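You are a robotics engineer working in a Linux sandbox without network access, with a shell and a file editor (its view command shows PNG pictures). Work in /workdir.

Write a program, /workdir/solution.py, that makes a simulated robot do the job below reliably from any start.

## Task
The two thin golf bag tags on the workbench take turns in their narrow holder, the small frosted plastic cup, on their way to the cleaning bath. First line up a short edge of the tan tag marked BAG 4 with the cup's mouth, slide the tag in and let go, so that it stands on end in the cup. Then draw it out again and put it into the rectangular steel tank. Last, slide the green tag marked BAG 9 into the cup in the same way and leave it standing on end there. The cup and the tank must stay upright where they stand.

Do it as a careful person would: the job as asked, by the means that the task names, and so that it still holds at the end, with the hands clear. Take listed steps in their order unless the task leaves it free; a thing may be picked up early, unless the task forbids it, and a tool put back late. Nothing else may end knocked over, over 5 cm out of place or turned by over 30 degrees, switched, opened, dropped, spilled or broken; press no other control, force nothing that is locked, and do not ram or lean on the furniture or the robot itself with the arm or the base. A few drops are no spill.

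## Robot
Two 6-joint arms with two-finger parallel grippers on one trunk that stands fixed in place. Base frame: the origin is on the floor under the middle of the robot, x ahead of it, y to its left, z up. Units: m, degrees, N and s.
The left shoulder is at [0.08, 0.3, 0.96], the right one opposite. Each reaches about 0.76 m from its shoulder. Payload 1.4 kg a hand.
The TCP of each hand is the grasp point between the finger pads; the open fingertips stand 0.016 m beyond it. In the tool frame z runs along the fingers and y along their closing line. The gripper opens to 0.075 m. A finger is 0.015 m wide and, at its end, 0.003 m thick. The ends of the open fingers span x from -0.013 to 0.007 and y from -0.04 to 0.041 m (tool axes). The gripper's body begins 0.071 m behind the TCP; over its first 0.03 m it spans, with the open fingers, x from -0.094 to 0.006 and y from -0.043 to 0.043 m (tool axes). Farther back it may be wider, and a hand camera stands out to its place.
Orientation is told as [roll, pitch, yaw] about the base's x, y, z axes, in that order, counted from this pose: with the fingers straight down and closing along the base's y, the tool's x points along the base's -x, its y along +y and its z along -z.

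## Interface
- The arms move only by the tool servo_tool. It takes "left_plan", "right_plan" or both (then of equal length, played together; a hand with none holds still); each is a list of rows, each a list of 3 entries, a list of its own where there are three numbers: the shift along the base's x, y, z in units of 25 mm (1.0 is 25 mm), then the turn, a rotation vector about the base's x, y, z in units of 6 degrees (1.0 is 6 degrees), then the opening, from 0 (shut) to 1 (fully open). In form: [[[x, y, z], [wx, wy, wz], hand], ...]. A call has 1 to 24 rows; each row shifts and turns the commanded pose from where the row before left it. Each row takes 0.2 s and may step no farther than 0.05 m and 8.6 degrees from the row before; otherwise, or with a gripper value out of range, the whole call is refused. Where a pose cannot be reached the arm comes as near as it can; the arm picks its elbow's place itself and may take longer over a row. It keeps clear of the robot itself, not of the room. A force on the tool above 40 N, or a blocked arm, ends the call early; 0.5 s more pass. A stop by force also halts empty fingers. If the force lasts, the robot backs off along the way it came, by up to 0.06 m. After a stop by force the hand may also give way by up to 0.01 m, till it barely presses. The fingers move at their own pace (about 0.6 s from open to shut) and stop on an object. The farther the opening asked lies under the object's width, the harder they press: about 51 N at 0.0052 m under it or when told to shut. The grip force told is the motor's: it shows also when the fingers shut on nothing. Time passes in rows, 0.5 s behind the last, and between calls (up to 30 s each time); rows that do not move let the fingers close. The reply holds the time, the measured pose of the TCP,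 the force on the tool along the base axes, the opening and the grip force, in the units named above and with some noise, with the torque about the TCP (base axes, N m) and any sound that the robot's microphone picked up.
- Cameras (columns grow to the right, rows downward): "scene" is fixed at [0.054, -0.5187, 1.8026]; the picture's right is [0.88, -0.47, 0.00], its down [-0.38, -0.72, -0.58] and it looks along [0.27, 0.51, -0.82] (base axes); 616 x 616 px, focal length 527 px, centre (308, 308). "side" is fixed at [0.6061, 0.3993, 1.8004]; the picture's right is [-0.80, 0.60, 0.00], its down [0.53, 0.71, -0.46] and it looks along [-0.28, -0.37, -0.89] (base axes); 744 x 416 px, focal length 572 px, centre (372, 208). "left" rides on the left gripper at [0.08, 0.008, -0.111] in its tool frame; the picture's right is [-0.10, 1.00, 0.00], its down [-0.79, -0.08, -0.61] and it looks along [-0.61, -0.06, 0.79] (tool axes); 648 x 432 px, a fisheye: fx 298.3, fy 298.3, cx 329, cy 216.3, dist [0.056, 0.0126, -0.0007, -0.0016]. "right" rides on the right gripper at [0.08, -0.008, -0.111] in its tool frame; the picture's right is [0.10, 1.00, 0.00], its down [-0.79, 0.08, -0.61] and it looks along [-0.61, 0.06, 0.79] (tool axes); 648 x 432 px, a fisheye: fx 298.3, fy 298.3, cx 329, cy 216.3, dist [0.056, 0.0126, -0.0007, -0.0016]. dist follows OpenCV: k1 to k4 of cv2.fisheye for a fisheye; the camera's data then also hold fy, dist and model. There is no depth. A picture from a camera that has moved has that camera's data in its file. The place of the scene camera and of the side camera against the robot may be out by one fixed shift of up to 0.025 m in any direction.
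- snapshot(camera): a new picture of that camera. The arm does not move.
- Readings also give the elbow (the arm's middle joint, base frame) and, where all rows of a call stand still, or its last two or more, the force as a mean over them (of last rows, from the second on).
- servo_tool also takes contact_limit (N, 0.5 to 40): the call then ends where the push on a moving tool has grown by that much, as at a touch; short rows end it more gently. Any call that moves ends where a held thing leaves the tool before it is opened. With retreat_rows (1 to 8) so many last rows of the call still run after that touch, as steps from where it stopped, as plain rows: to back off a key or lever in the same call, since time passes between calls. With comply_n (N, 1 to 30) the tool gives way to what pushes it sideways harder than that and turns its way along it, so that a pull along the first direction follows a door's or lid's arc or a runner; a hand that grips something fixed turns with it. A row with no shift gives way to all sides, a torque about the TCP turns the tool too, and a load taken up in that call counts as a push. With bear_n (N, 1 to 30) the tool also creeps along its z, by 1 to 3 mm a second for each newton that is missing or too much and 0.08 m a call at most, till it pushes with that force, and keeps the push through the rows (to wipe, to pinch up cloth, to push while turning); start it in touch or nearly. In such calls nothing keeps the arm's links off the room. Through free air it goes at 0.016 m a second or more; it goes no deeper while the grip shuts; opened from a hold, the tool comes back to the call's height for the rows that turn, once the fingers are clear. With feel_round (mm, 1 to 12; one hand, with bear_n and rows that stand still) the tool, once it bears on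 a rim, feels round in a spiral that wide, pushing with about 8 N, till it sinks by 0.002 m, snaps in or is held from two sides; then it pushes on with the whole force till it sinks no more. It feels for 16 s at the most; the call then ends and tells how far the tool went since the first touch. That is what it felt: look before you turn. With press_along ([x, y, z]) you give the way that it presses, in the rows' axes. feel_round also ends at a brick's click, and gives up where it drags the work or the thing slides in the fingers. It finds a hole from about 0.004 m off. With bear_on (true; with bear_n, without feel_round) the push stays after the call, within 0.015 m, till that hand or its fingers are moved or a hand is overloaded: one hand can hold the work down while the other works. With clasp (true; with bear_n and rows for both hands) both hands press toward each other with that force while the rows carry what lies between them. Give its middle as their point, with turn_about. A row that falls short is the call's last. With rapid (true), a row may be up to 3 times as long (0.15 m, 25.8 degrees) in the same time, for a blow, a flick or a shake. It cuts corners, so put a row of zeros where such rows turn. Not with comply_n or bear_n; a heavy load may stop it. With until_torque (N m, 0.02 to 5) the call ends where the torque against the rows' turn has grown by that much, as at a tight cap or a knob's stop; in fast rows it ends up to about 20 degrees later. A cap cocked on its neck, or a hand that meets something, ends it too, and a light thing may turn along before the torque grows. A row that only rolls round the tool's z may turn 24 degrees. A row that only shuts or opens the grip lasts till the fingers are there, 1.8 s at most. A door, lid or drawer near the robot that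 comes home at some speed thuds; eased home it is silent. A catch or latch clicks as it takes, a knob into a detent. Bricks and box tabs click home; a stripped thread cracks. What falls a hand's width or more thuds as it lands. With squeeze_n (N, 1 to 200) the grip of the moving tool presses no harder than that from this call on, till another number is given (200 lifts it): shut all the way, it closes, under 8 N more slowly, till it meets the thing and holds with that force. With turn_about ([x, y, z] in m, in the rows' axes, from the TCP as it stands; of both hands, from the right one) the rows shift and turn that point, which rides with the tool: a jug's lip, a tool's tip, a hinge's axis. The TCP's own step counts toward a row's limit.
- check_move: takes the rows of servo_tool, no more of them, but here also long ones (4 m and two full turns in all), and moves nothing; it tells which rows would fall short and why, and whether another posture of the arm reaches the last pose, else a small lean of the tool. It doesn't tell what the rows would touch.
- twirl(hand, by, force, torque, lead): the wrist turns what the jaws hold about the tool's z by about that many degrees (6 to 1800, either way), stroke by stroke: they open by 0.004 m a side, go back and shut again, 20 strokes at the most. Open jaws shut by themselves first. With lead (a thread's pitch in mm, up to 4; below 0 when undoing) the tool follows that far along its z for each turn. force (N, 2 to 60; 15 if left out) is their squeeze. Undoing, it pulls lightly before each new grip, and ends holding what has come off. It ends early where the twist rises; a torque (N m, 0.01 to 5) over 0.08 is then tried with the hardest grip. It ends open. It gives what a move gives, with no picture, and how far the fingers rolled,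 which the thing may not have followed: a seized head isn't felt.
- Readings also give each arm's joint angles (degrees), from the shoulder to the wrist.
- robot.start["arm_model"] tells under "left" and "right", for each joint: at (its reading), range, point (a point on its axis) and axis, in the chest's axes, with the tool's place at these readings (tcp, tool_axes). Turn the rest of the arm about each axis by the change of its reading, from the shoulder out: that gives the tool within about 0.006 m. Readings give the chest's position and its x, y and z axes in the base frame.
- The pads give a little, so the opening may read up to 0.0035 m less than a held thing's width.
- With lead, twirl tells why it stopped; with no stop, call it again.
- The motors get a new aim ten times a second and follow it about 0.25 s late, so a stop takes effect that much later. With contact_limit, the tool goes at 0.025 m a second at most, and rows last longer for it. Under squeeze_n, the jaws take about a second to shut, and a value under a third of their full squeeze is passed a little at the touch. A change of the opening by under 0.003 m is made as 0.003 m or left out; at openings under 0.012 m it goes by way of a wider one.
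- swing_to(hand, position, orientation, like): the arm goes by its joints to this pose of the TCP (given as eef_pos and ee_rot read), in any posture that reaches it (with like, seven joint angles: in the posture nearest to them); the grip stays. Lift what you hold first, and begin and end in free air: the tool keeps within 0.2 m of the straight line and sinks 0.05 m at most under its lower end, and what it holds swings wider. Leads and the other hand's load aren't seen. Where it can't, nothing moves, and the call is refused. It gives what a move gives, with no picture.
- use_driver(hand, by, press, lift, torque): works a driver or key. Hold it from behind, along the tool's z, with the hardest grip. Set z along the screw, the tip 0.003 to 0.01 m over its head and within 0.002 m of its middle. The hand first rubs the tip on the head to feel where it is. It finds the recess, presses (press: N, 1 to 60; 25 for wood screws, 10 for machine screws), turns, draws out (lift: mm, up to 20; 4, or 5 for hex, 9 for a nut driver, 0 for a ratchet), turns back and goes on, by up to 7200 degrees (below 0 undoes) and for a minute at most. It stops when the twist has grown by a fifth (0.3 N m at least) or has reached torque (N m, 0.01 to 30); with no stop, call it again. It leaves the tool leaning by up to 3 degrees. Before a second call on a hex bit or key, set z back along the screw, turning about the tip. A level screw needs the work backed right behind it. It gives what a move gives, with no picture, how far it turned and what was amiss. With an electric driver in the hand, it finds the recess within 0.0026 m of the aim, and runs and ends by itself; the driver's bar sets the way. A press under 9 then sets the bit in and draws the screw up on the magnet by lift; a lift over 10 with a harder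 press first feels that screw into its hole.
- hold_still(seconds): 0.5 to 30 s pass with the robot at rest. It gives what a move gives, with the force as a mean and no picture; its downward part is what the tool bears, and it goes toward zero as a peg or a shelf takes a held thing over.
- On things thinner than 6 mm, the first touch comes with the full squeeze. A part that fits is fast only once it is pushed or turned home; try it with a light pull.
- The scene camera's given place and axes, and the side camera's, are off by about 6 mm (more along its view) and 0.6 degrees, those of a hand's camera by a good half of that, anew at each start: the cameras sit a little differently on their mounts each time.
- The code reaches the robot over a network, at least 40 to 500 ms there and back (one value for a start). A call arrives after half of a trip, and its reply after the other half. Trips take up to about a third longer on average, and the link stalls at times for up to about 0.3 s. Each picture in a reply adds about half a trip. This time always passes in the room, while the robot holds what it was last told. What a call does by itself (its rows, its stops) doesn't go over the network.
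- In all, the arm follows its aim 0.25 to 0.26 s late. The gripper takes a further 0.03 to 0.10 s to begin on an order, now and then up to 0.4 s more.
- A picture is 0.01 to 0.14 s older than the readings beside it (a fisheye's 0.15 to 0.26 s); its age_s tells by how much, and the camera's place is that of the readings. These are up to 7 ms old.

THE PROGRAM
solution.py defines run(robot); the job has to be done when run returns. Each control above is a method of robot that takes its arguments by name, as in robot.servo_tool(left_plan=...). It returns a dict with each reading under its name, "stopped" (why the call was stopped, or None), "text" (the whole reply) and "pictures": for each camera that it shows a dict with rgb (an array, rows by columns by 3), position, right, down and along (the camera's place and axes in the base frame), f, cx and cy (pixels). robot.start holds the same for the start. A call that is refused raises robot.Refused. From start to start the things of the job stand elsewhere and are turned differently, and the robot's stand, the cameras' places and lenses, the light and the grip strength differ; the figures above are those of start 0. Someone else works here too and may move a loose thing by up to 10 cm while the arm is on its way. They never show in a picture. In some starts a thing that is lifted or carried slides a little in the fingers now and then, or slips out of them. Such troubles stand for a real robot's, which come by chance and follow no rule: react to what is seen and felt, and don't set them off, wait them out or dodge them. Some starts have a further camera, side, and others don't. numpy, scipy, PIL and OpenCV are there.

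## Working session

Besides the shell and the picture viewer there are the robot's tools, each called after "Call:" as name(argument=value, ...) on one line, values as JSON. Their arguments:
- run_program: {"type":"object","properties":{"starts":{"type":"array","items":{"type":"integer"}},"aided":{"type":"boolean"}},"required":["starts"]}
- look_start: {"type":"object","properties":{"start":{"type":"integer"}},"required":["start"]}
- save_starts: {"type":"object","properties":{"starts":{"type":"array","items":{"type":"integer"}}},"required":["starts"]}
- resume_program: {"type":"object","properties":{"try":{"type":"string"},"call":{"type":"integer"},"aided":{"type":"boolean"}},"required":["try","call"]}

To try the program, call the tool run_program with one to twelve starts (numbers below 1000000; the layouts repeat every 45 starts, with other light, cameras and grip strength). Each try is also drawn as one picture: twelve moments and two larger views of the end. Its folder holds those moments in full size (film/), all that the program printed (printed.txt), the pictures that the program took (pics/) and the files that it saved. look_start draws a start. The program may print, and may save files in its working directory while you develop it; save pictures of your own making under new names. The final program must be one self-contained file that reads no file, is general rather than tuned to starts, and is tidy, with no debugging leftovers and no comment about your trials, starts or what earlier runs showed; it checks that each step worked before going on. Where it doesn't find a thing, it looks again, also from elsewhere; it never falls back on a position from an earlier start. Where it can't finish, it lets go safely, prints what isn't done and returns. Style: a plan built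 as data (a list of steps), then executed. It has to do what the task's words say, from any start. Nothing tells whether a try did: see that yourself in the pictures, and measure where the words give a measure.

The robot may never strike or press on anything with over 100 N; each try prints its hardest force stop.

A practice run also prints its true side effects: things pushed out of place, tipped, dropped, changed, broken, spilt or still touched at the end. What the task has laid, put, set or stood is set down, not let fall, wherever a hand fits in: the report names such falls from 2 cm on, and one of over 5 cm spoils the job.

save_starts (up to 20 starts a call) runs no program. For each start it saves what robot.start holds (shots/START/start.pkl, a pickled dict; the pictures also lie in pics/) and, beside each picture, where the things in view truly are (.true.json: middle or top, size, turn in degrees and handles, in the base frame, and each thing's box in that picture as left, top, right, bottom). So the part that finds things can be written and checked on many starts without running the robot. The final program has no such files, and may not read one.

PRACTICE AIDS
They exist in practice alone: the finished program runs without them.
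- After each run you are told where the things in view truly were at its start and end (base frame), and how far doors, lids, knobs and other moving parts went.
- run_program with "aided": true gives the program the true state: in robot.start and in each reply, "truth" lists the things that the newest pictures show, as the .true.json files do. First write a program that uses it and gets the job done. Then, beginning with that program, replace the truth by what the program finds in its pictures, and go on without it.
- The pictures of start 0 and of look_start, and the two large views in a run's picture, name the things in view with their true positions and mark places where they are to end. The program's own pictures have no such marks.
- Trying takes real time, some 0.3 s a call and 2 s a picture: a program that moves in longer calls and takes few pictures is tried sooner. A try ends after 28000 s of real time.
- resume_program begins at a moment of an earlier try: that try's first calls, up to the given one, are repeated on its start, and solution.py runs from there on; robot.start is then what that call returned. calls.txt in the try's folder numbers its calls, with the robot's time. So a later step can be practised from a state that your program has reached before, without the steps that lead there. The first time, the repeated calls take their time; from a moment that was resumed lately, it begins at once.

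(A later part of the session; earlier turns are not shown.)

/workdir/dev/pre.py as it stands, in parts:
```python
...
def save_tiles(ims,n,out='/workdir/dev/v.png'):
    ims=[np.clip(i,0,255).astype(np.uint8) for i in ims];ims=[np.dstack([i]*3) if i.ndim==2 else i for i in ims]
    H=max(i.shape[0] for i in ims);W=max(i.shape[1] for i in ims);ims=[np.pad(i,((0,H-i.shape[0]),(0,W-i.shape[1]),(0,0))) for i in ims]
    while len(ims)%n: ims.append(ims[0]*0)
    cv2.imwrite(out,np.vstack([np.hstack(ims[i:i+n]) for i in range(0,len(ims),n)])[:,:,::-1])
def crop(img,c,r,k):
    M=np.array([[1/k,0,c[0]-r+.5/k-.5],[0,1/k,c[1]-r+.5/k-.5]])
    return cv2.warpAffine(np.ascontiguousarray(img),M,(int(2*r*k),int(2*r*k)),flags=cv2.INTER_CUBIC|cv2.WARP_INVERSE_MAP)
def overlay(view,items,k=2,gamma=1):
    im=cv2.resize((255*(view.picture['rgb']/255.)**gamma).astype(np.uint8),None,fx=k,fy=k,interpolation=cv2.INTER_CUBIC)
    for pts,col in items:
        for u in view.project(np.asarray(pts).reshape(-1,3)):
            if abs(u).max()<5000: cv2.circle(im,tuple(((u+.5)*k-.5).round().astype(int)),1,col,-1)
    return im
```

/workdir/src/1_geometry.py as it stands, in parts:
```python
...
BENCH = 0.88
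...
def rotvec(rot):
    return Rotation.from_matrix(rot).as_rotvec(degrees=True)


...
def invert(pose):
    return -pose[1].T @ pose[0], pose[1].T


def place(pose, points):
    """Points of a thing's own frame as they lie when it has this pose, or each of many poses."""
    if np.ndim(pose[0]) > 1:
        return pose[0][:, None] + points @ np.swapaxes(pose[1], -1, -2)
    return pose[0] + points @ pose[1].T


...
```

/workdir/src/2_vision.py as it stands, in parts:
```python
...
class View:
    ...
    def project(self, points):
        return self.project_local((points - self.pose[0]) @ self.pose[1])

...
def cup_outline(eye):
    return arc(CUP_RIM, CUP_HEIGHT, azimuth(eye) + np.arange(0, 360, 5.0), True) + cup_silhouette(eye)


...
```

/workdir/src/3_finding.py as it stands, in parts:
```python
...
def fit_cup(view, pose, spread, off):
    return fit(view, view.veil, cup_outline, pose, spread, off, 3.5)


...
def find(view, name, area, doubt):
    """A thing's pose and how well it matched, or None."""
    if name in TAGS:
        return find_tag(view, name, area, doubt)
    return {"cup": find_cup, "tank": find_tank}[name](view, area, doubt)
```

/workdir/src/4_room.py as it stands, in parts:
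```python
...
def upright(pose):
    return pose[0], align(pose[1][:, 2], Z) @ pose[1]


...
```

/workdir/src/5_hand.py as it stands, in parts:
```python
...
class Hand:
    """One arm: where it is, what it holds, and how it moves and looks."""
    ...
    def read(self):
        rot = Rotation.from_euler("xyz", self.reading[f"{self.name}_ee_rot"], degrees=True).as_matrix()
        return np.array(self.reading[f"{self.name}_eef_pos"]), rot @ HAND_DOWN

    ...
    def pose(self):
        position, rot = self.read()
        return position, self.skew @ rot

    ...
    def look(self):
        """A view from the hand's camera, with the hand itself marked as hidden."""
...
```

```bash
cd /workdir; cat src/5_hand.py dev/e3.py dev/hook.py dev/pre.py dev/moves.py dev/tile.py
```

```text
# ---------------------------------------------------------------- the hands

FULL_OPENING = 0.075
ROW_SHIFT, ROW_TURN, MOST_ROWS = 0.025, 6.0, 24
FINGER_PROFILE = np.array([[-4.7, 3, 15.5, 2], [-17, 5, 1.7, 3], [-29, 7, -13, 3], [-47, 14.5, -31, 4],
                           [-70, 22, -49, 5], [-90, 22, -65, 6]])  # far x, thickness, z (mm), points
LINK_RADIUS = 0.05


class Trouble(Exception):
    """Something did not go as planned; the step is tried again from a fresh look."""


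def hand_spheres(opening, held=None):
    """Centres in the tool frame and radii of spheres that stand for a hand and what it holds."""
    parts = [(grid(np.linspace(far, 6, int(count)), [-500 * opening - thick, 500 * opening + thick], [z]) / 1000, 0.0)
             for far, thick, z, count in FINGER_PROFILE]
    parts += [(grid(np.linspace(-0.094, 0.006, 6), span(0.043, 0.043 / 2), [-0.071, -0.101]), 0.0),
              ([[-0.044, 0, -0.135]], 0.04), ([[0.08, 0, -0.111]], 0.03), ([[0.04, 0, -0.125]], 0.012)]
    if held is not None:
        parts.append((place(held, TAG_POINTS), TAG_THICK / 2))
    return np.vstack([points for points, _ in parts]), np.concatenate([[r] * len(points) for points, r in parts])


def arm_spheres(hand, joints, opening, held=None, skew=np.eye(3)):
    """Spheres for the hand and the arm in the room, for rows of joint angles."""
    positions, rotations, links = forward(hand, joints)
    points, radii = hand_spheres(opening, held)
    return (np.concatenate([place((positions, skew @ rotations), points), links], 1),
            np.append(radii, [LINK_RADIUS] * links.shape[1]))


class Hand:
    """One arm: where it is, what it holds, and how it moves and looks."""

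    def __init__(self, robot, room, name):
        self.robot, self.room, self.name = robot, room, name
        self.reading = robot.start
        self.aim = self.read()
        self.opening = FULL_OPENING
        self.skew = np.eye(3)  # turns the rotation that is read into the true one
        self.mount, self.mount_match = drawn_mount(name), 0.0
        self.tag, self.grip = None, None  # the tag in the hand, and its pose in the tool frame
        self.calibrate(robot.start["pictures"][name])

    def read(self):
        rot = Rotation.from_euler("xyz", self.reading[f"{self.name}_ee_rot"], degrees=True).as_matrix()
        return np.array(self.reading[f"{self.name}_eef_pos"]), rot @ HAND_DOWN

    @property
    def pose(self):
        position, rot = self.read()
        return position, self.skew @ rot

    @property
    def width(self):
        return self.reading[f"{self.name}_gripper_width"]

    def joints_for(self, pose):
        return joints_for(self.name, (pose[0], self.skew.T @ pose[1]))

    # looking

    def calibrate(self, picture):
        mount, match = measure_mount(self.name, picture, self.width)
        if match > self.mount_match:
            self.mount, self.mount_match = mount, match

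    def look(self):
        """A view from the hand's camera, with the hand itself marked as hidden."""
        picture = self.robot.snapshot(camera=self.name)["pictures"][self.name]
        if self.mount_match < 0.9 and self.tag is None:
            self.calibrate(picture)
        view = View(picture, compose(self.pose, self.mount))
        for side in (1, -1):
            view.cover(place(self.pose, finger_edge(side, self.width)))
        view.cover(place(self.pose, grid(span(0.047, 0.005) - 0.042, span(0.065, 0.01), [-0.06, -0.085])))
        return view

    def level(self, seen):
        """Correct the hand's lean by a thing that is known to be upright; returns its true pose."""
        relative = compose(invert(self.pose), seen)
        self.skew = align(seen[1][:, 2], Z) @ self.skew
        return compose(self.pose, relative)

    # moving

    def play(self, aims, rest=1):
        """Command a row for each of these poses (as they are read), then stand still."""
        rows = []
        for aim in aims + aims[-1:] * rest:
            rows.append([((aim[0] - self.aim[0]) / ROW_SHIFT).tolist(),
                         (rotvec(aim[1] @ self.aim[1].T) / ROW_TURN).tolist(), self.opening / FULL_OPENING])
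            self.aim = aim
        for first in range(0, len(rows), MOST_ROWS):
            self.reading = self.robot.servo_tool(**{f"{self.name}_plan": rows[first:first + MOST_ROWS]})
            if self.reading["stopped"]:
                self.aim = self.read()
                raise Trouble(f"the {self.name} arm stopped: {self.reading['stopped']}")
        if norm(self.aim[0] - self.read()[0]) > 0.03:
            self.aim = self.read()
            raise Trouble(f"the {self.name} arm fell short")

    def straight_to(self, aim, pace):
        shift, spin = aim[0] - self.aim[0], rotvec(aim[1] @ self.aim[1].T)
        count = int(max(norm(shift) / pace, norm(spin) / 5)) + 1
        self.play([(self.aim[0] + shift * share, turn(unit(spin), norm(spin) * share) @ self.aim[1])
                   for share in np.arange(1, count + 1) / count])

    def move(self, pose, pace=0.012, within=0.0012, nudges=4):
        """Go straight to a pose. The arm trails its aim, so the aim is nudged on till it is there."""
        position, rot = pose[0], self.skew.T @ pose[1]
        lag, way = self.aim[0] - self.read()[0], position - self.read()[0]
        self.straight_to((position + np.clip(lag, -0.006, 0.006) * (lag * way > 0), rot), pace)
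        for _ in range(nudges):
            miss, twist = position - self.read()[0], rot @ self.read()[1].T
            if norm(miss) < within and norm(rotvec(twist)) < 600 * within:
                break
            self.straight_to((self.aim[0] + miss, twist @ self.aim[1]), pace)

    def shift(self, by, pace=0.012):
        self.straight_to(shifted(self.aim, by), pace)

    def set_opening(self, opening):
        self.opening = opening
        self.play([self.aim], rest=2)

    def travel(self, pose):
        """Go to a pose by the joints, with the arm raised on the way as far as things require."""
        start, goal = joints_for(self.name, self.aim), self.joints_for(pose)
        goal = np.clip(goal, JOINT_LOW, JOINT_HIGH)
        shoulder = np.eye(6)[1]
        routes = [np.array([start, start - first * shoulder, goal - second * shoulder, goal])
                  for first, second in itertools.product((0, 5, 10, 16, 24), repeat=2)]
        route = min(routes, key=self.route_cost)
        self.play(self.aims_along(route))

    def route_cost(self, route):
        joints = np.vstack([np.linspace(a, b, 3 + int(abs(b - a).max() / 3)) for a, b in zip(route, route[1:])])
        points, radii = arm_spheres(self.name, joints, max(self.width, self.opening), self.grip, self.skew)
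        gaps = np.minimum(self.room.clearance(points, radii), (points[..., 2] - radii).min(1) - BENCH)
        from_ends = np.minimum(*(norm(points - points[end]).max(1) for end in (0, -1)))
        wanted = np.minimum(min(gaps[0], gaps[-1]) + 0.4 * from_ends, 0.04)
        intrusion = self.room.intrusion(points, radii)
        return (abs(np.diff(route, axis=0)).max(1).sum() + 10000 * np.maximum(wanted - gaps, 0).max()
                + 1000 * intrusion.max() + 20 * intrusion.sum())

    def aims_along(self, route):
        aims = []
        for a, b in zip(route, route[1:]):
            positions, rotations, _ = forward(self.name, np.linspace(a, b, 21))
            turns = norm(rotvec(rotations[1:] @ np.swapaxes(rotations[:-1], 1, 2)))
            count = int(np.ceil(20 * max(norm(np.diff(positions, axis=0)).max() / 0.035, turns.max() / 7.5) - 1e-6))
            if count:
                aims += zip(*forward(self.name, np.linspace(a, b, count + 1)[1:])[:2])
        return aims or [self.aim]

def standing_tag(at, towards):
    return at, np.stack([Z, np.cross(-heading(towards), Z), -heading(towards)], -1)

def run(robot):
    room = Room(robot); R = Hand(robot, room, "right"); L = Hand(robot, room, "left")
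    def show(t, h):
        p, r = h.read(); print(len(DEV.log)-1, t, p, 'lag', (h.aim[0]-p)*1000, rotvec(h.aim[1]@r.T), 'skew', rotvec(h.skew), h.width, h.reading[h.name+'_contact_force'])
    room.survey(["tan", "green", "cup", "tank"], robot.start["pictures"])
    L.travel((np.array([.25, .42, 1.1]), hand_rotation(20, 40)))
    c = room.things["tan"][0]
    R.travel((np.append(c[:2], 1.02), hand_rotation(azimuth(c - arm_base("right")), 10))); show('look', R)
    def see(h, name, reach, doubt):
        v = h.look(); f = find(v, name, room.area_of(name, reach), doubt); print('found', name, f and f[1])
        p = h.level(f[0]); room.anchor(name, p); print(name, p[0], azimuth(p[1][:, 0]), 'skew', rotvec(h.skew)); return p
    p = see(R, "tan", .12, (.015, 4))
    def pinch(p):
        e = azimuth(p[1][:, 0]); e = e if heading(e) @ heading(-61) > 0 else e + 180
        return (p[0] + .0395 * heading(e) + .0135 * Z, hand_rotation(e, -20)), (p[0], turn(Z, e))
    R.opening = .066
    R.travel(shifted(pinch(p)[0], .05 * Z)); show('hover', R)
    for h in (.012, .002):
        p = see(R, "tan", .03, (.01, 3)); R.move(shifted(pinch(p)[0], h * Z)); show(h, R)
    p = see(R, "tan", .02, (.01, 3))
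    R.move(pinch(p)[0], nudges=1); show('down', R); R.shift(-.002 * Z); show('press', R)
    R.set_opening(0); show('shut', R)
    R.tag, R.grip = "tan", compose(invert(R.pose), pinch(p)[1])
    def track(v, h):
        f = fit_label(v, compose(h.pose, h.grip), [.005]*3+[4]*3, .008); g = compose(invert(h.pose), f[0])
        print('grip', g[0], rotvec(g[1] @ h.grip[1].T), f[1]); h.grip = g
        v.cover(place(f[0], TAG_CORNERS))
    R.shift(.05 * Z); show('lift', R); track(R.look(), R)
    cup = room.things["cup"][0]; a = 40
    rot = hand_rotation(a + 20, 45)
    R.travel((np.append(cup[:2] - .12 * heading(a)[:2], 1.06), rot)); show('cuplook', R)
    v = R.look(); track(v, R); f = find(v, "cup", room.area_of("cup"), (.015, 4)); print('cup', f and f[1])
    cup = R.level(f[0]); room.anchor("cup", cup); print(cup[0], rotvec(R.skew))
    def at(back, up): return compose(standing_tag(cup[0] + (CUP_HEIGHT + up + TAG_LENGTH / 2) * Z - back * heading(a), a), invert(R.grip))
    R.travel(at(.04, .025))
    for back, up in ((.04, .015), (0, .006), (0, -.025), (0, -.055), (0, -.068)):
        R.move(at(back, up)); show((back, up), R)
        v = R.look(); track(v, R); f = fit_cup(v, cup, [.005]*3+[2]*3, .008); print('cup', f[1], f[0][0], angle_between(f[0][1][:, 2], Z))
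        if f[1] > .5: cup = R.level(f[0]); print(cup[0], rotvec(R.skew))
    print('tip over rim', place(R.pose, FINGER_EDGE)[:, 2].min() - cup[0][2] - CUP_HEIGHT)
    R.set_opening(.064); R.tag = R.grip = None; show('open', R); R.look()
    R.shift(.04 * Z); R.look(); room.anchor("cup", cup); room.forget("tan")
    R.travel((np.append(cup[0][:2] - .07 * heading(a)[:2], 1.05), hand_rotation(a, 30))); R.look()
    R.travel((np.array([.25, -.3, 1.1]), hand_rotation(0, 40)))
    robot.snapshot(camera="scene"); robot.snapshot(camera="side")
    L.opening = .04
    for t, back, z in ((30, .05, 1.06), (45, .05, 1.03), (45, .01, 1.0)):
        L.travel((np.append(cup[0][:2] - back * heading(a - 90)[:2], z), hand_rotation(a - 90, t))); show('L', L); L.look()


# ---------------------------------------------------------------- dev only
import pickle as _pk, time as _tm, traceback as _tb
np.set_printoptions(precision=4, suppress=True, linewidth=200)
class _Log:
    def __init__(s, robot):
        s.r, s.start, s.Refused, s.log = robot, robot.start, robot.Refused, [("start", {}, robot.start)]
    def __getattr__(s, n):
        f = getattr(s.r, n)
        def g(**k):
            r = f(**k); s.log.append((n, k, r)); return r
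        return g
_run = run
def run(robot):
    global DEV
    DEV = L = _Log(robot); t = _tm.process_time()
    try: _run(L)
    except Exception: _tb.print_exc(); print(_tb.format_exc())
    finally:
        _pk.dump(L.log, open("log.pkl", "wb")); print("calls", len(L.log) - 1, "cpu", round(_tm.process_time() - t))
import pickle,time,json,glob,sys,os
for f in sorted(glob.glob('/workdir/src/*.py')): exec(compile(open(f).read(),f,'exec'))
np.set_printoptions(precision=3,suppress=True,linewidth=200)
def truth_of(s):
    st=pickle.load(open(f'/workdir/shots/{s}/start.pkl','rb'));T={'other':{}}
    for f in sorted(glob.glob(f'/workdir/shots/{s}/pics/*.true.json')):
        th=json.load(open(f))['things']
        for t in th:
            if t['name']=='bag tag' and 'scene' in f:
                l,tp,r,b=t['box'];im=st['pictures']['scene']['rgb'][max(tp,0):b,max(l,0):r].astype(int)
                g=((im[...,1]>im[...,0]+15)).mean()
                T['green' if g>.05 else 'tan']=(np.array(t['centre']),t['yaw'])
            elif t['name']=='dosing cup': T["cup"]=(np.array(t["top"])-FLOOR*Z,0)
            elif t['name']=='ultrasonic pot': T['tank']=(np.array(t['top']),t['yaw'])
            elif 'centre' in t and t['name'] not in('bag tag','clear dosing cup','lift-out tank of the ultrasonic bath'): T['other'][t['name']+str(t['centre'][1])]=t
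    return st,T
def save_tiles(ims,n,out='/workdir/dev/v.png'):
    ims=[np.clip(i,0,255).astype(np.uint8) for i in ims];ims=[np.dstack([i]*3) if i.ndim==2 else i for i in ims]
    H=max(i.shape[0] for i in ims);W=max(i.shape[1] for i in ims);ims=[np.pad(i,((0,H-i.shape[0]),(0,W-i.shape[1]),(0,0))) for i in ims]
    while len(ims)%n: ims.append(ims[0]*0)
    cv2.imwrite(out,np.vstack([np.hstack(ims[i:i+n]) for i in range(0,len(ims),n)])[:,:,::-1])
def crop(img,c,r,k):
    M=np.array([[1/k,0,c[0]-r+.5/k-.5],[0,1/k,c[1]-r+.5/k-.5]])
    return cv2.warpAffine(np.ascontiguousarray(img),M,(int(2*r*k),int(2*r*k)),flags=cv2.INTER_CUBIC|cv2.WARP_INVERSE_MAP)
def overlay(view,items,k=2,gamma=1):
    im=cv2.resize((255*(view.picture['rgb']/255.)**gamma).astype(np.uint8),None,fx=k,fy=k,interpolation=cv2.INTER_CUBIC)
    for pts,col in items:
        for u in view.project(np.asarray(pts).reshape(-1,3)):
            if abs(u).max()<5000: cv2.circle(im,tuple(((u+.5)*k-.5).round().astype(int)),1,col,-1)
    return im
exec(open('dev/pre.py').read())
log=pickle.load(open(sys.argv[1]+'/log.pkl','rb'));lo,hi=(int(sys.argv[2]),int(sys.argv[3])) if len(sys.argv)>2 else (0,9999)
aim={a:np.array(log[0][2][a+'_eef_pos']) for a in SIDES};last=dict(aim)
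for i,(n,k,r) in enumerate(log):
    for a in SIDES:
        if a+'_plan' in k:
            d=np.sum([x[0] for x in k[a+'_plan']],0)*.025;w=np.sum([x[1] for x in k[a+'_plan']],0)*6;aim[a]=aim[a]+d;p=np.array(r[a+'_eef_pos'])
            if lo<=i<=hi: print(i,a,len(k[a+'_plan']),'cmd',(d*1000).round(1),w.round(1),'moved',((p-last[a])*1000).round(1),'lag',((aim[a]-p)*1000).round(1),'z',p[2],'w',r[a+'_gripper_width'],'F',r[a+'_contact_force'],r['stopped'] or '',[x for x in r if 'reach' in x or 'sound' in x] or '')
            last[a]=p
    if n=='snapshot' and lo<=i<=hi: print(i,'snap',k['camera'])
import sys,cv2,numpy as np,os
out=sys.argv[1];n=int(sys.argv[2]);w=int(sys.argv[3]);g=float(os.environ.get('G',1));ims=[]
for f in sys.argv[4:]:
    im=cv2.imread(f);im=(255*(im/255.)**g).astype(np.uint8);im=cv2.resize(im,(w,int(w*im.shape[0]/im.shape[1])),interpolation=cv2.INTER_AREA if w<im.shape[1] else cv2.INTER_CUBIC)
    cv2.putText(im,os.path.basename(f)[:-4],(3,15),0,.5,(0,255,255),1);ims.append(im)
H=max(i.shape[0] for i in ims);ims=[np.pad(i,((0,H-i.shape[0]),(0,0),(0,0))) for i in ims]
while len(ims)%n: ims.append(ims[0]*0)
cv2.imwrite(out,np.vstack([np.hstack(ims[i:i+n]) for i in range(0,len(ims),n)]))
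```

```bash
cd /workdir; ls runs runs/006_start1 runs/006_start1/pics runs/006_start1/film; cat runs/006_start1/printed.txt; python3 dev/moves.py runs/006_start1
```

```text
runs:
004_start0
005_start1
006_start1

runs/006_start1:
calls.txt
film
film.png
log.pkl
pics
printed.txt
solution.py

runs/006_start1/film:
00_0s.png
01_13s.png
02_27s.png
03_33s.png
04_42s.png
05_48s.png
06_60s.png
07_65s.png
08_70s.png
09_77s.png
10_87s.png
11_89s.png

runs/006_start1/pics:
000_left.json
000_left.png
000_right.json
000_right.png
000_scene.json
000_scene.png
000_side.json
000_side.png
004_right.json
004_right.png
007_right.json
007_right.png
014_right.json
014_right.png
017_right.json
017_right.png
024_right.json
024_right.png
027_right.json
027_right.png
035_right.json
035_right.png
042_right.json
042_right.png
046_right.json
046_right.png
053_right.json
053_right.png
059_right.json
059_right.png
061_right.json
061_right.png
063_right.json
063_right.png
066_right.json
066_right.png
068_scene.json
068_scene.png
069_side.json
069_side.png
071_left.json
071_left.png
074_left.json
074_left.png
076_left.json
076_left.png
2 look [ 0.378  -0.0783  1.0217] lag [ 3.2434  0.7364 -1.7   ] [-0.1285 -0.3329 -0.252 ] skew [0. 0. 0.] 0.075 [-4.1, -3.4, -3.9]
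found tan 1.0
tan [ 0.3697 -0.0758  0.8846] 117.16368390513179 skew [-0.2151 -0.2651  0.    ]
4 hover [ 0.3879 -0.1115  0.9443] lag [-0.1355  0.5918  3.7684] [ 0.512  -0.5316 -0.4471] skew [-0.2151 -0.2651  0.    ] 0.0659 [3.9, 1.2, 1.0]
found tan 1.0
tan [ 0.3724 -0.0758  0.8838] 117.252399973192 skew [-1.2052 -0.5816  0.0017]
10 0.012 [ 0.3903 -0.1106  0.9075] lag [-0.3608 -0.2098  2.1572] [-0.0255 -0.4158 -0.0228] skew [-1.2052 -0.5816  0.0017] 0.0659 [3.7, 0.9, -0.8]
found tan 1.0
tan [ 0.3726 -0.0742  0.8838] 117.40104431494954 skew [-0.7847 -0.7669 -0.0024]
13 0.002 [ 0.3914 -0.1089  0.8992] lag [ 0.1228 -0.0657 -3.9257] [-0.7846  0.2088  0.1787] skew [-0.7847 -0.7669 -0.0024] 0.0659 [-2.1, -0.5, 1.6]
found tan 1.0
tan [ 0.3719 -0.0729  0.8837] 117.62734599783442 skew [-0.4161 -0.7812 -0.005 ]
16 down [ 0.3916 -0.1086  0.8987] lag [-2.9827  1.6477 -7.1896] [-1.2037  0.5004  0.6742] skew [-0.4161 -0.7812 -0.005 ] 0.0659 [1.0, -0.7, 2.9]
17 press [ 0.3914 -0.1085  0.8986] lag [-2.7827  1.5477 -9.0896] [-1.2042  0.4994  0.5742] skew [-0.4161 -0.7812 -0.005 ] 0.0659 [1.7, -2.6, 3.9]
18 shut [ 0.3895 -0.1082  0.8981] lag [-0.8827  1.2477 -8.5896] [-0.9887  0.0847  0.4985] skew [-0.4161 -0.7812 -0.005 ] 0.0487 [1.1, -3.0, 3.3]
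19 lift [ 0.3883 -0.1084  0.9337] lag [0.3173 1.4477 5.8104] [-0.1206 -0.9422  0.1084] skew [-0.4161 -0.7812 -0.005 ] 0.0487 [0.3, -0.2, -2.2]
grip [0.0333 0.0004 0.0281] [-0.0482 -0.5285  0.7801] 1.0
21 cuplook [ 0.3574 -0.0111  1.0573] lag [-0.1187 -0.1901  2.7   ] [ 0.2524 -0.8611  0.2242] skew [-0.4161 -0.7812 -0.005 ] 0.0487 [3.1, 1.8, 2.6]
grip [0.0333 0.0003 0.0281] [0.2245 0.241  0.0741] 1.0
cup 0.5129578149135413
[0.455  0.0702 0.8785] [-0.3774 -1.5452 -0.008 ]
28 (0.04, 0.015) [0.4141 0.036  1.0661] lag [0.358  0.3248 3.6622] [ 0.2379 -0.3994 -0.1919] skew [-0.3774 -1.5452 -0.008 ] 0.0487 [1.4, 0.7, 0.2]
grip [0.0333 0.0004 0.0281] [-0.0429 -0.0994 -0.0241] 1.0
cup 0.6666666666666666 [0.4496 0.0691 0.8832] 1.886984066950364
[0.4491 0.0631 0.8821] [-2.2576 -1.3872  0.0179]
34 (0, 0.006) [0.4379 0.0531 1.0589] lag [ 1.4899 -0.032  -2.1905] [ 0.      0.1361 -0.2035] skew [-2.2576 -1.3872  0.0179] 0.0487 [-0.1, 0.4, -0.4]
grip [0.0333 0.0004 0.0281] [-0.2537 -0.247  -0.0962] 1.0
cup 0.8333333333333334 [0.4501 0.0617 0.8818] 1.0249142451492084
[0.4507 0.0648 0.882 ] [-1.2518 -1.5835  0.0018]
37 (0, -0.025) [0.4399 0.0552 1.0302] lag [ 1.5326  0.6669 -4.8125] [-0.0498 -0.0124 -0.2759] skew [-1.2518 -1.5835  0.0018] 0.0487 [0.6, 0.0, 2.5]
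grip [0.0333 0.0004 0.0282] [ 0.1714 -0.5738  0.1069] 0.9642857142857143
cup 0.4074074074074074 [0.4527 0.0702 0.881 ] 0.46951842740246547
43 (0, -0.055) [0.4397 0.056  0.9978] lag [1.2943 0.4987 8.0872] [ 0.761  -0.774   0.2551] skew [-1.2518 -1.5835  0.0018] 0.0487 [0.7, -0.1, -1.9]
grip [0.0333 0.0003 0.0283] [ 0.267  -0.078   0.0463] 0.4107142857142857
cup 0.6296296296296297 [0.4504 0.069  0.8818] 4.297261780101622
[0.4458 0.0616 0.8808] [-4.8932  0.6974  0.0771]
48 (0, -0.068) [0.4341 0.0521 0.9866] lag [1.5427 0.1913 8.0252] [ 0.7105 -0.6902 -0.0032] skew [-4.8932  0.6974  0.0771] 0.0487 [0.9, 0.7, -1.6]
grip [ 0.0339 -0.0002  0.0235] [1.292  0.9852 0.0596] 0.21428571428571427
cup 0.6111111111111112 [0.4456 0.0592 0.8788] 2.257953250200984
[0.4473 0.0631 0.8793] [-2.8134 -0.1812  0.0522]
tip over rim 0.006128413144183303
50 open [0.4343 0.052  0.9867] lag [1.3427 0.2913 7.9252] [ 0.7361 -0.6744  0.0922] skew [-2.8134 -0.1812  0.0522] 0.0637 [0.6, 0.7, -1.1]
59 L [0.4122 0.1022 1.0609] lag [ 2.9216 -0.8378 -0.9   ] [ 0.0914 -0.2631 -0.2502] skew [0. 0. 0.] 0.04 [-5.4, 3.4, -5.7]
61 L [0.4154 0.1006 1.0286] lag [-0.2784  0.7622  1.4   ] [-0.4751 -0.2109  0.2592] skew [0. 0. 0.] 0.04 [4.0, -1.9, 2.6]
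63 L [0.4358 0.0732 0.997 ] lag [ 5.0331 -2.4795  3.    ] [-0.3063 -0.723   0.1514] skew [0. 0. 0.] 0.04 [-4.4, 2.2, -2.1]
calls 64 cpu 15
1 left 8 cmd [-56.5 120.3  67.2] [  7.  -38.3  21.7] moved [-57.3 120.3  67.8] lag [ 0.8  0.  -0.6] z 1.1006 w 0.075 F [1.1, 0.2, 3.0]  
2 right 18 cmd [144.5 385.1 -14.5] [ 1.7 -8.4 35.5] moved [141.3 384.4 -12.8] lag [ 3.2  0.7 -1.7] z 1.0217 w 0.075 F [-4.1, -3.4, -3.9]  
3 snap right
4 right 15 cmd [  6.5 -33.3 -71.9] [  9.9  35.7 -94. ] moved [  9.9 -33.2 -77.4] lag [-0.1  0.6  3.8] z 0.9443 w 0.0659 F [3.9, 1.2, 1.0]  
5 snap right
6 right 5 cmd [  2.7   0.6 -38.8] [1.  0.3 0.1] moved [  3.7   0.5 -31.2] lag [-1.1  0.7 -3.8] z 0.9131 w 0.0659 F [0.5, -0.4, 1.7]  
7 right 2 cmd [-1.1  0.1 -3.8] [ 0.2  0.7 -0.1] moved [-1.9  0.5 -5.5] lag [-0.3  0.3 -2.2] z 0.9076 w 0.0659 F [-0.7, 0.2, 0.7]  
8 right 2 cmd [ 0.8 -0.4  1.7] [ 0.1 -0.4 -0.1] moved [ 1.  -0.5  0.4] lag [-0.5  0.4 -0.9] z 0.908 w 0.0659 F [-1.0, -0.1, 0.3]  
9 right 2 cmd [-0.2  0.1  1.3] [-0.2 -0.2  0. ] moved [-0.2  0.4  0. ] lag [-0.5  0.1  0.4] z 0.908 w 0.0659 F [0.1, -0.2, -0.7]  
10 right 2 cmd [-0.  -0.3  1.3] [-0.2 -0.2 -0.1] moved [-0.2  0.  -0.5] lag [-0.4 -0.2  2.2] z 0.9075 w 0.0659 F [3.7, 0.9, -0.8]  
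11 snap right
12 right 2 cmd [  0.9   1.6 -10.3] [-0.4  0.3  0.5] moved [-0.2  1.1 -4.1] lag [ 0.7  0.3 -4.1] z 0.9034 w 0.0659 F [-3.8, -2.0, 1.0]  
13 right 2 cmd [ 0.7  0.3 -4.1] [-0.4  0.2  0.1] moved [ 1.3  0.6 -4.2] lag [ 0.1 -0.1 -3.9] z 0.8992 w 0.0659 F [-2.1, -0.5, 1.6]  
14 snap right
15 right 2 cmd [-1.3  1.1 -2. ] [ 0.  -0.2  0.1] moved [ 0.4  0.1 -0.3] lag [-1.6  0.9 -5.7] z 0.8989 w 0.0659 F [1.5, -0.6, 3.5]  
16 right 2 cmd [-1.6  0.9 -1.7] [-0.8  0.3  0.3] moved [-0.2  0.2 -0.2] lag [-3.   1.6 -7.2] z 0.8987 w 0.0659 F [1.0, -0.7, 2.9]  
17 right 2 cmd [ 0.  0. -2.] [0. 0. 0.] moved [-0.2  0.1 -0.1] lag [-2.8  1.5 -9.1] z 0.8986 w 0.0659 F [1.7, -2.6, 3.9]  
18 right 3 cmd [0. 0. 0.] [0. 0. 0.] moved [-1.9  0.3 -0.5] lag [-0.9  1.2 -8.6] z 0.8981 w 0.0487 F [1.1, -3.0, 3.3]  
19 right 6 cmd [ 0.  0. 50.] [0. 0. 0.] moved [-1.2 -0.2 35.6] lag [0.3 1.4 5.8] z 0.9337 w 0.0487 F [0.3, -0.2, -2.2]  
20 snap right
21 right 20 cmd [-31.3  95.7 120.5] [  3.7 -84.8 101.5] moved [-30.9  97.3 123.6] lag [-0.1 -0.2  2.7] z 1.0573 w 0.0487 F [3.1, 1.8, 2.6]  
22 snap right
23 right 8 cmd [56.  46.3 16.6] [ 18.8 -15.  -19. ] moved [55.7 45.4 23. ] lag [ 0.1  0.7 -3.7] z 1.0803 w 0.0487 F [-1.1, 0.3, 1.2]  
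24 right 3 cmd [  0.1   0.7 -13.7] [0. 0. 0.] moved [ -1.3   0.2 -12.5] lag [ 1.6  1.2 -4.9] z 1.0678 w 0.0487 F [1.1, -0.4, 1.1]  
25 right 2 cmd [ 1.4  0.5 -1.2] [-0.1  0.4 -0.2] moved [ 0.8  0.4 -5.2] lag [ 2.2  1.3 -0.9] z 1.0626 w 0.0487 F [-1.0, -1.8, -0.8]  
26 right 2 cmd [0.6 0.1 4. ] [ 0.2 -0.3 -0. ] moved [1.  0.3 1.9] lag [1.9 1.1 1.2] z 1.0645 w 0.0487 F [-3.4, -3.1, -2.2]  
27 right 2 cmd [-0.4 -0.2  2.1] [ 0.2 -0.3  0.1] moved [ 0.3 -0.4  0.2] lag [1.2 1.3 3.2] z 1.0647 w 0.0487 F [-0.2, -0.3, -0.8]  
28 right 2 cmd [-0.7  0.2  1.9] [ 0.1 -0.3 -0. ] moved [0.2 1.2 1.4] lag [0.4 0.3 3.7] z 1.0661 w 0.0487 F [1.4, 0.7, 0.2]  
29 snap right
30 right 4 cmd [23.8 17.6 -8.6] [1.5 0.4 0.1] moved [20.  16.3 -8.9] lag [4.2 1.7 4. ] z 1.0572 w 0.0487 F [-5.0, -2.9, -1.3]  
31 right 2 cmd [3.8 1.3 4. ] [ 0.7 -0.5  0.1] moved [4.1 1.6 5.6] lag [4.  1.4 2.4] z 1.0628 w 0.0487 F [-3.3, -1.6, -1.8]  
32 right 2 cmd [-0.3 -0.3 -1.6] [0.1 0.  0.1] moved [0.9 1.5 2.8] lag [ 2.8 -0.3 -2. ] z 1.0656 w 0.0487 F [0.6, 0.3, 0.7]  
33 right 2 cmd [-1.2 -1.8 -4.4] [-0.6  0.4 -0.3] moved [ 0.2 -1.5 -1.9] lag [ 1.4 -0.6 -4.5] z 1.0637 w 0.0487 F [0.8, 1.4, 1.7]  
34 right 2 cmd [-1.4 -0.3 -2.5] [-0.4  0.4 -0.1] moved [-1.4 -0.8 -4.8] lag [ 1.5 -0.  -2.2] z 1.0589 w 0.0487 F [-0.1, 0.4, -0.4]  
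35 snap right
36 right 4 cmd [  1.8   2.5 -28.7] [-1.   0.1 -0. ] moved [  1.5   2.2 -26.1] lag [ 1.8  0.3 -4.8] z 1.0328 w 0.0487 F [1.0, 0.7, 2.3]  
37 right 2 cmd [ 0.3  0.3 -2.6] [ 0.  -0.  -0.1] moved [ 0.5 -0.1 -2.6] lag [ 1.5  0.7 -4.8] z 1.0302 w 0.0487 F [0.6, 0.0, 2.5]  
38 snap right
39 right 4 cmd [  0.    0.6 -29.9] [-0.4  0.5  0.4] moved [  1.6   1.  -30.4] lag [-0.   0.3 -4.3] z 0.9998 w 0.0487 F [0.2, -0.4, 2.0]  
40 right 2 cmd [-1.6 -0.4  0.5] [-0.1 -0.   0.1] moved [-2.  -0.7 -3.1] lag [ 0.4  0.5 -0.7] z 0.9967 w 0.0487 F [0.5, 1.2, 1.1]  
41 right 2 cmd [0.4 0.3 3.6] [ 0.2 -0.3  0.1] moved [0.  0.  0.1] lag [0.8 0.8 2.8] z 0.9968 w 0.0487 F [1.5, 1.0, 0.6]  
42 right 2 cmd [0.4 0.3 3.5] [ 0.3 -0.2  0. ] moved [0.2 0.4 0.8] lag [1.1 0.7 5.6] z 0.9976 w 0.0487 F [2.2, 2.4, 0.2]  
43 right 2 cmd [ 0.2 -0.1  2.7] [ 0.1 -0.1  0. ] moved [0.  0.1 0.2] lag [1.3 0.5 8.1] z 0.9978 w 0.0487 F [0.7, -0.1, -1.9]  
44 snap right
45 right 3 cmd [ -6.   -4.1 -19.7] [ 3.  -1.5 -0.1] moved [ -3.9  -3.4 -15.6] lag [-0.8 -0.2  4. ] z 0.9822 w 0.0487 F [3.2, 2.9, 0.7]  
46 right 2 cmd [-0.8 -0.2  4. ] [ 0.7 -0.2  0.1] moved [-1.5  0.   1.5] lag [-0.  -0.4  6.5] z 0.9837 w 0.0487 F [3.4, 4.2, -1.2]  
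47 right 2 cmd [ 0.7 -0.2  2.5] [ 0.1 -0.2 -0. ] moved [ 0.1 -0.5  0.5] lag [ 0.6 -0.1  8.4] z 0.9842 w 0.0487 F [1.0, 2.2, -2.3]  
48 right 2 cmd [0.6 0.3 2. ] [ 0.  -0.3 -0. ] moved [-0.3  0.   2.4] lag [1.5 0.2 8. ] z 0.9866 w 0.0487 F [0.9, 0.7, -1.6]  
49 snap right
50 right 3 cmd [0. 0. 0.] [0. 0. 0.] moved [ 0.2 -0.1  0.1] lag [1.3 0.3 7.9] z 0.9867 w 0.0637 F [0.6, 0.7, -1.1]  
51 snap right
52 right 5 cmd [ 0.  0. 40.] [0. 0. 0.] moved [ 0.5  0.2 39.1] lag [0.8 0.1 8.8] z 1.0258 w 0.0637 F [0.9, -0.8, -2.1]  
53 snap right
54 right 7 cmd [-42.  -34.2  15.4] [-27.4  31.2   1.1] moved [-43.  -36.1  24.2] lag [1.8 2.  0. ] z 1.05 w 0.0637 F [-6.3, -6.6, -5.2]  
55 snap right
56 right 15 cmd [-143.6 -318.1   50. ] [  3.2  -7.2 -40.4] moved [-140.6 -317.2   52. ] lag [-1.2  1.1 -2. ] z 1.102 w 0.0637 F [0.5, 1.1, 1.8]  
57 snap scene
58 snap side
59 left 16 cmd [ 165.1 -318.6  -40. ] [  2.4   9.3 -70. ] moved [ 163.  -317.8  -39.7] lag [ 2.9 -0.8 -0.9] z 1.0609 w 0.04 F [-5.4, 3.4, -5.7]  
60 snap left
61 left 4 cmd [  0.  -0. -30.] [-11.5  -9.7   0. ] moved [  3.2  -1.6 -32.3] lag [-0.3  0.8  1.4] z 1.0286 w 0.04 F [4.0, -1.9, 2.6]  
62 snap left
63 left 3 cmd [ 25.7 -30.6 -30. ] [ 0. -0. -0.] moved [ 20.4 -27.4 -31.6] lag [ 5.  -2.5  3. ] z 0.997 w 0.04 F [-4.4, 2.2, -2.1]  
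64 snap left
```

View /workdir/start0/pics/000_scene.png

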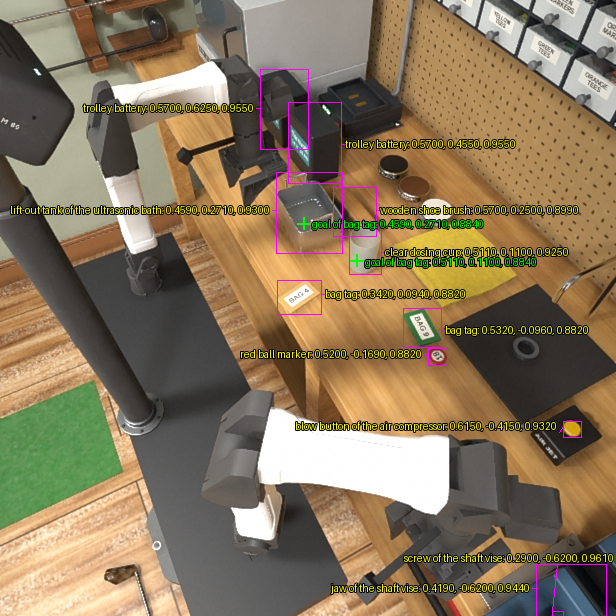

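```bash
cd /workdir; P=runs/006_start1/pics; python3 dev/tile.py dev/v.png 3 648 $P/027_right.png $P/035_right.png $P/042_right.png $P/061_right.png $P/063_right.png $P/066_right.png $P/071_left.png $P/074_left.png $P/076_left.png
```

```text
(no output)
```

View /workdir/dev/v.png

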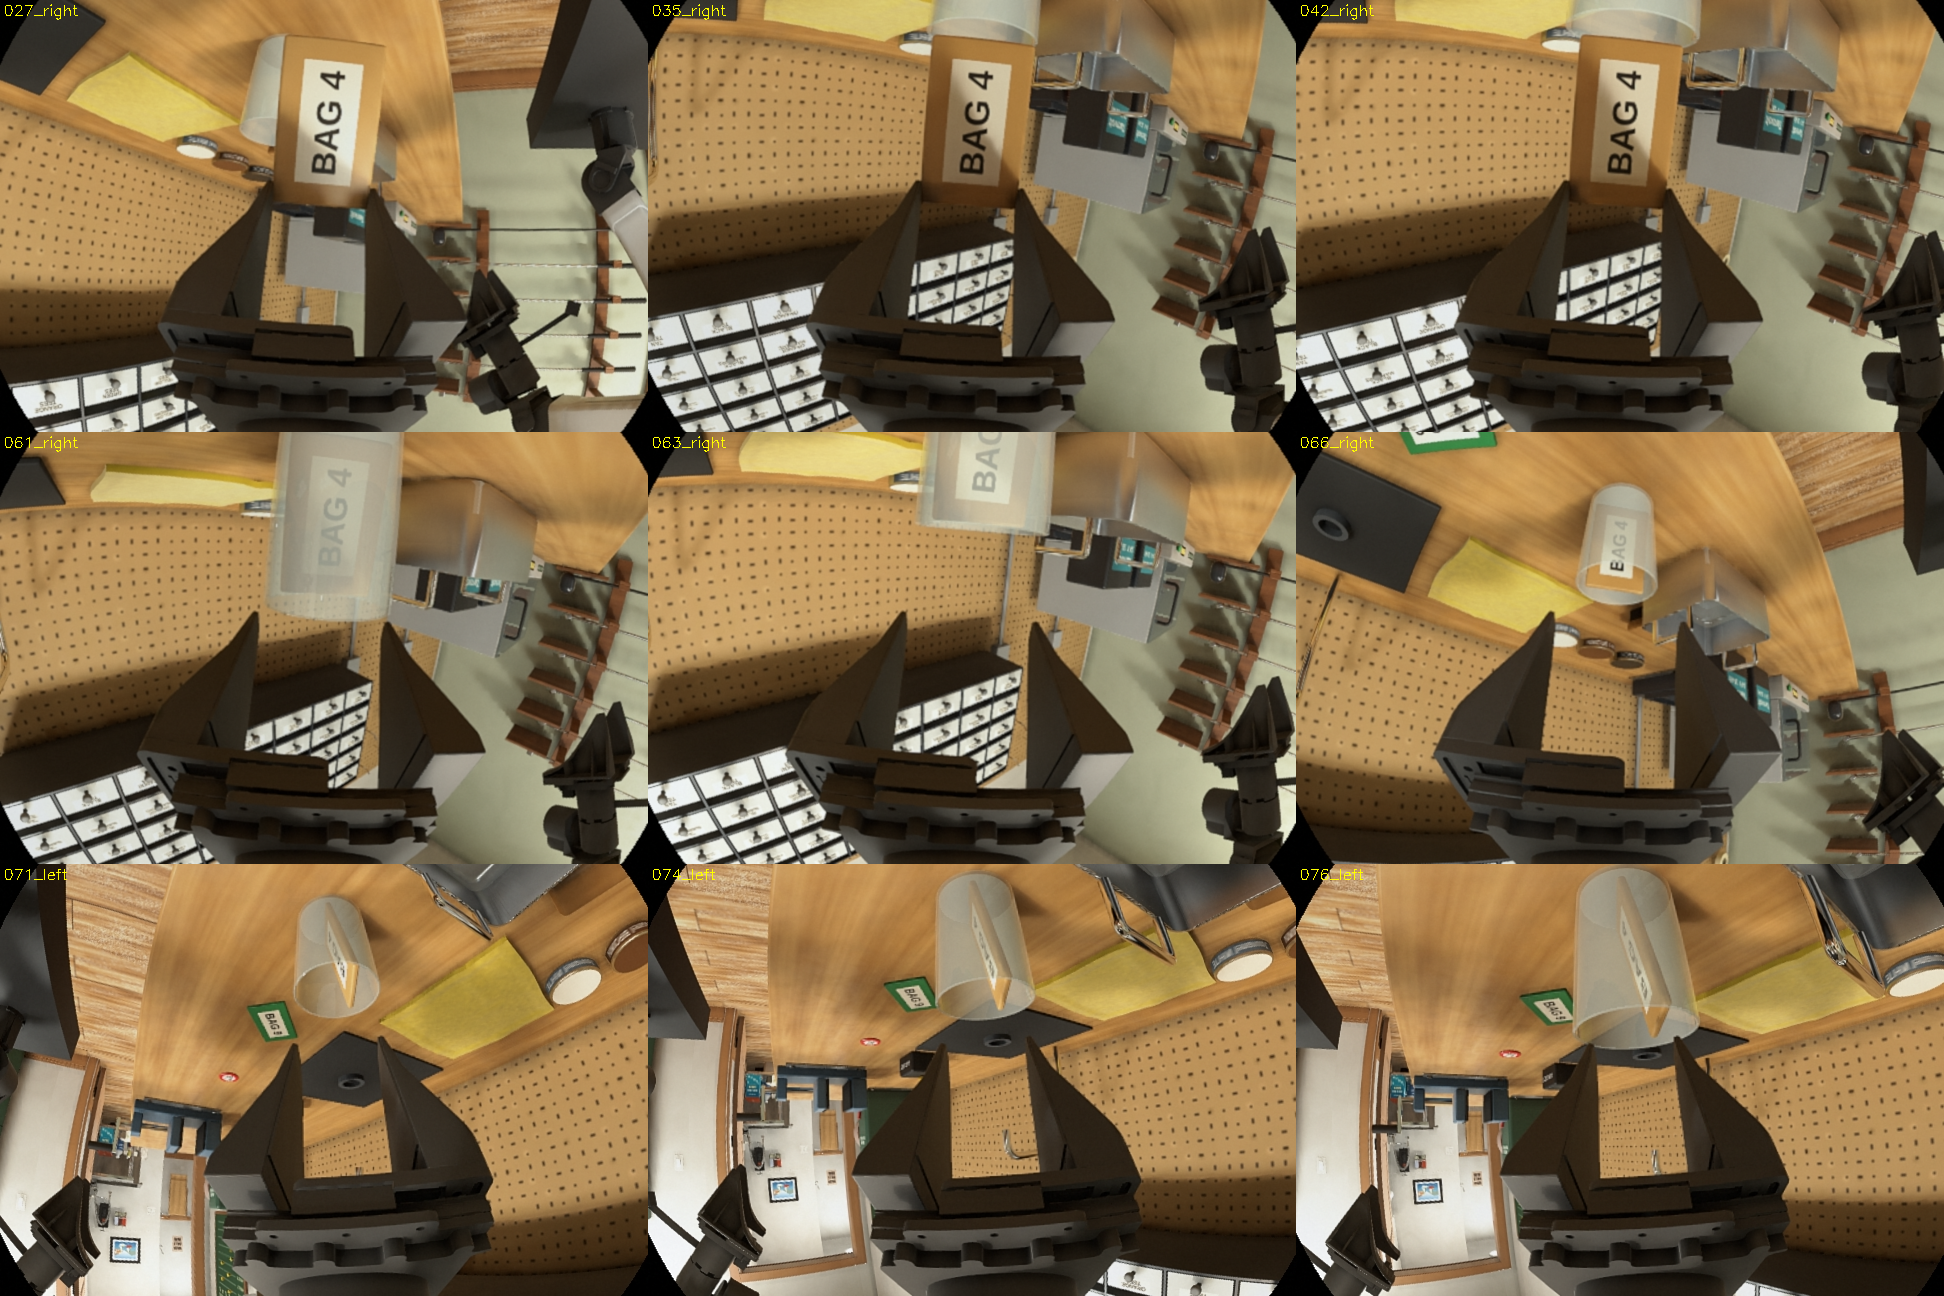

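```bash
cd /workdir; cat >> dev/pre.py <<'EOF'
class Replay:
    """Serves a logged run to the classes, for looking at its pictures."""
    def __init__(s,run):
        s.log=pickle.load(open(run+'/log.pkl','rb'));s.start=s.log[0][2]
    def hand_view(s,i):
        cam=s.log[i][1]['camera'];h=Hand(s,None,cam)
        h.reading=[r for n,k,r in s.log[:i] if cam+'_eef_pos' in r][-1]
        s.snapshot=lambda camera:s.log[i][2]
        return h,h.look()
EOF
cat > dev/t19.py <<'EOF'
exec(open('dev/pre.py').read())
rp=Replay('runs/006_start1');ims=[]
for i in (55,60,62,64):
    h,v=rp.hand_view(i)
    f=find(v,'cup',(np.array([.446,.069,BENCH]),(.04,.04)),(.015,4))
    print(i,h.mount_match,f and (f[1],f[0][0],rotvec(upright(f[0])[1]@f[0][1].T)))
    p=f[0] if f else last
    p,sh=fit_cup(v,p,[.01]*3+[4]*3,.008);print(sh,p[0]);last=p
    o=cup_outline(place(invert(p),v.pose[0]));c=v.project(p[0]+.05*Z)
    k=4
    im=overlay(v,[(place(p,o.points),(255,0,0))],k)
    ims.append(crop(im,(c+.5)*k-.5,100*k,1))
    vv=np.clip((v.veil+40)*2,0,255);ims.append(crop(vv,c,100,k))
save_tiles(ims[0::2]+ims[1::2],4)
EOF
python3 dev/t19.py; python3 -c "
import cv2;im=cv2.imread('/workdir/dev/v.png');cv2.imwrite('/workdir/dev/v.png',cv2.resize(im,None,fx=.62,fy=.62,interpolation=cv2.INTER_AREA))"
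```

```text
55 0.8666666666666667 (np.float64(0.834310026038305), array([0.444, 0.066, 0.881]), array([-0.721, -1.369,  0.   ]))
0.9722222222222222 [0.444 0.066 0.881]
60 1.0 (np.float64(0.7557992820327654), array([0.449, 0.057, 0.882]), array([2.16 , 0.823, 0.   ]))
0.8518518518518519 [0.448 0.058 0.883]
62 1.0 (np.float64(0.5814675090011868), array([0.449, 0.061, 0.885]), array([ 1.638,  1.265, -0.   ]))
0.8518518518518519 [0.449 0.061 0.885]
64 1.0 (np.float64(0.555731339533748), array([0.446, 0.059, 0.885]), array([2.737, 0.823, 0.   ]))
0.9157894736842105 [0.444 0.064 0.886]
```

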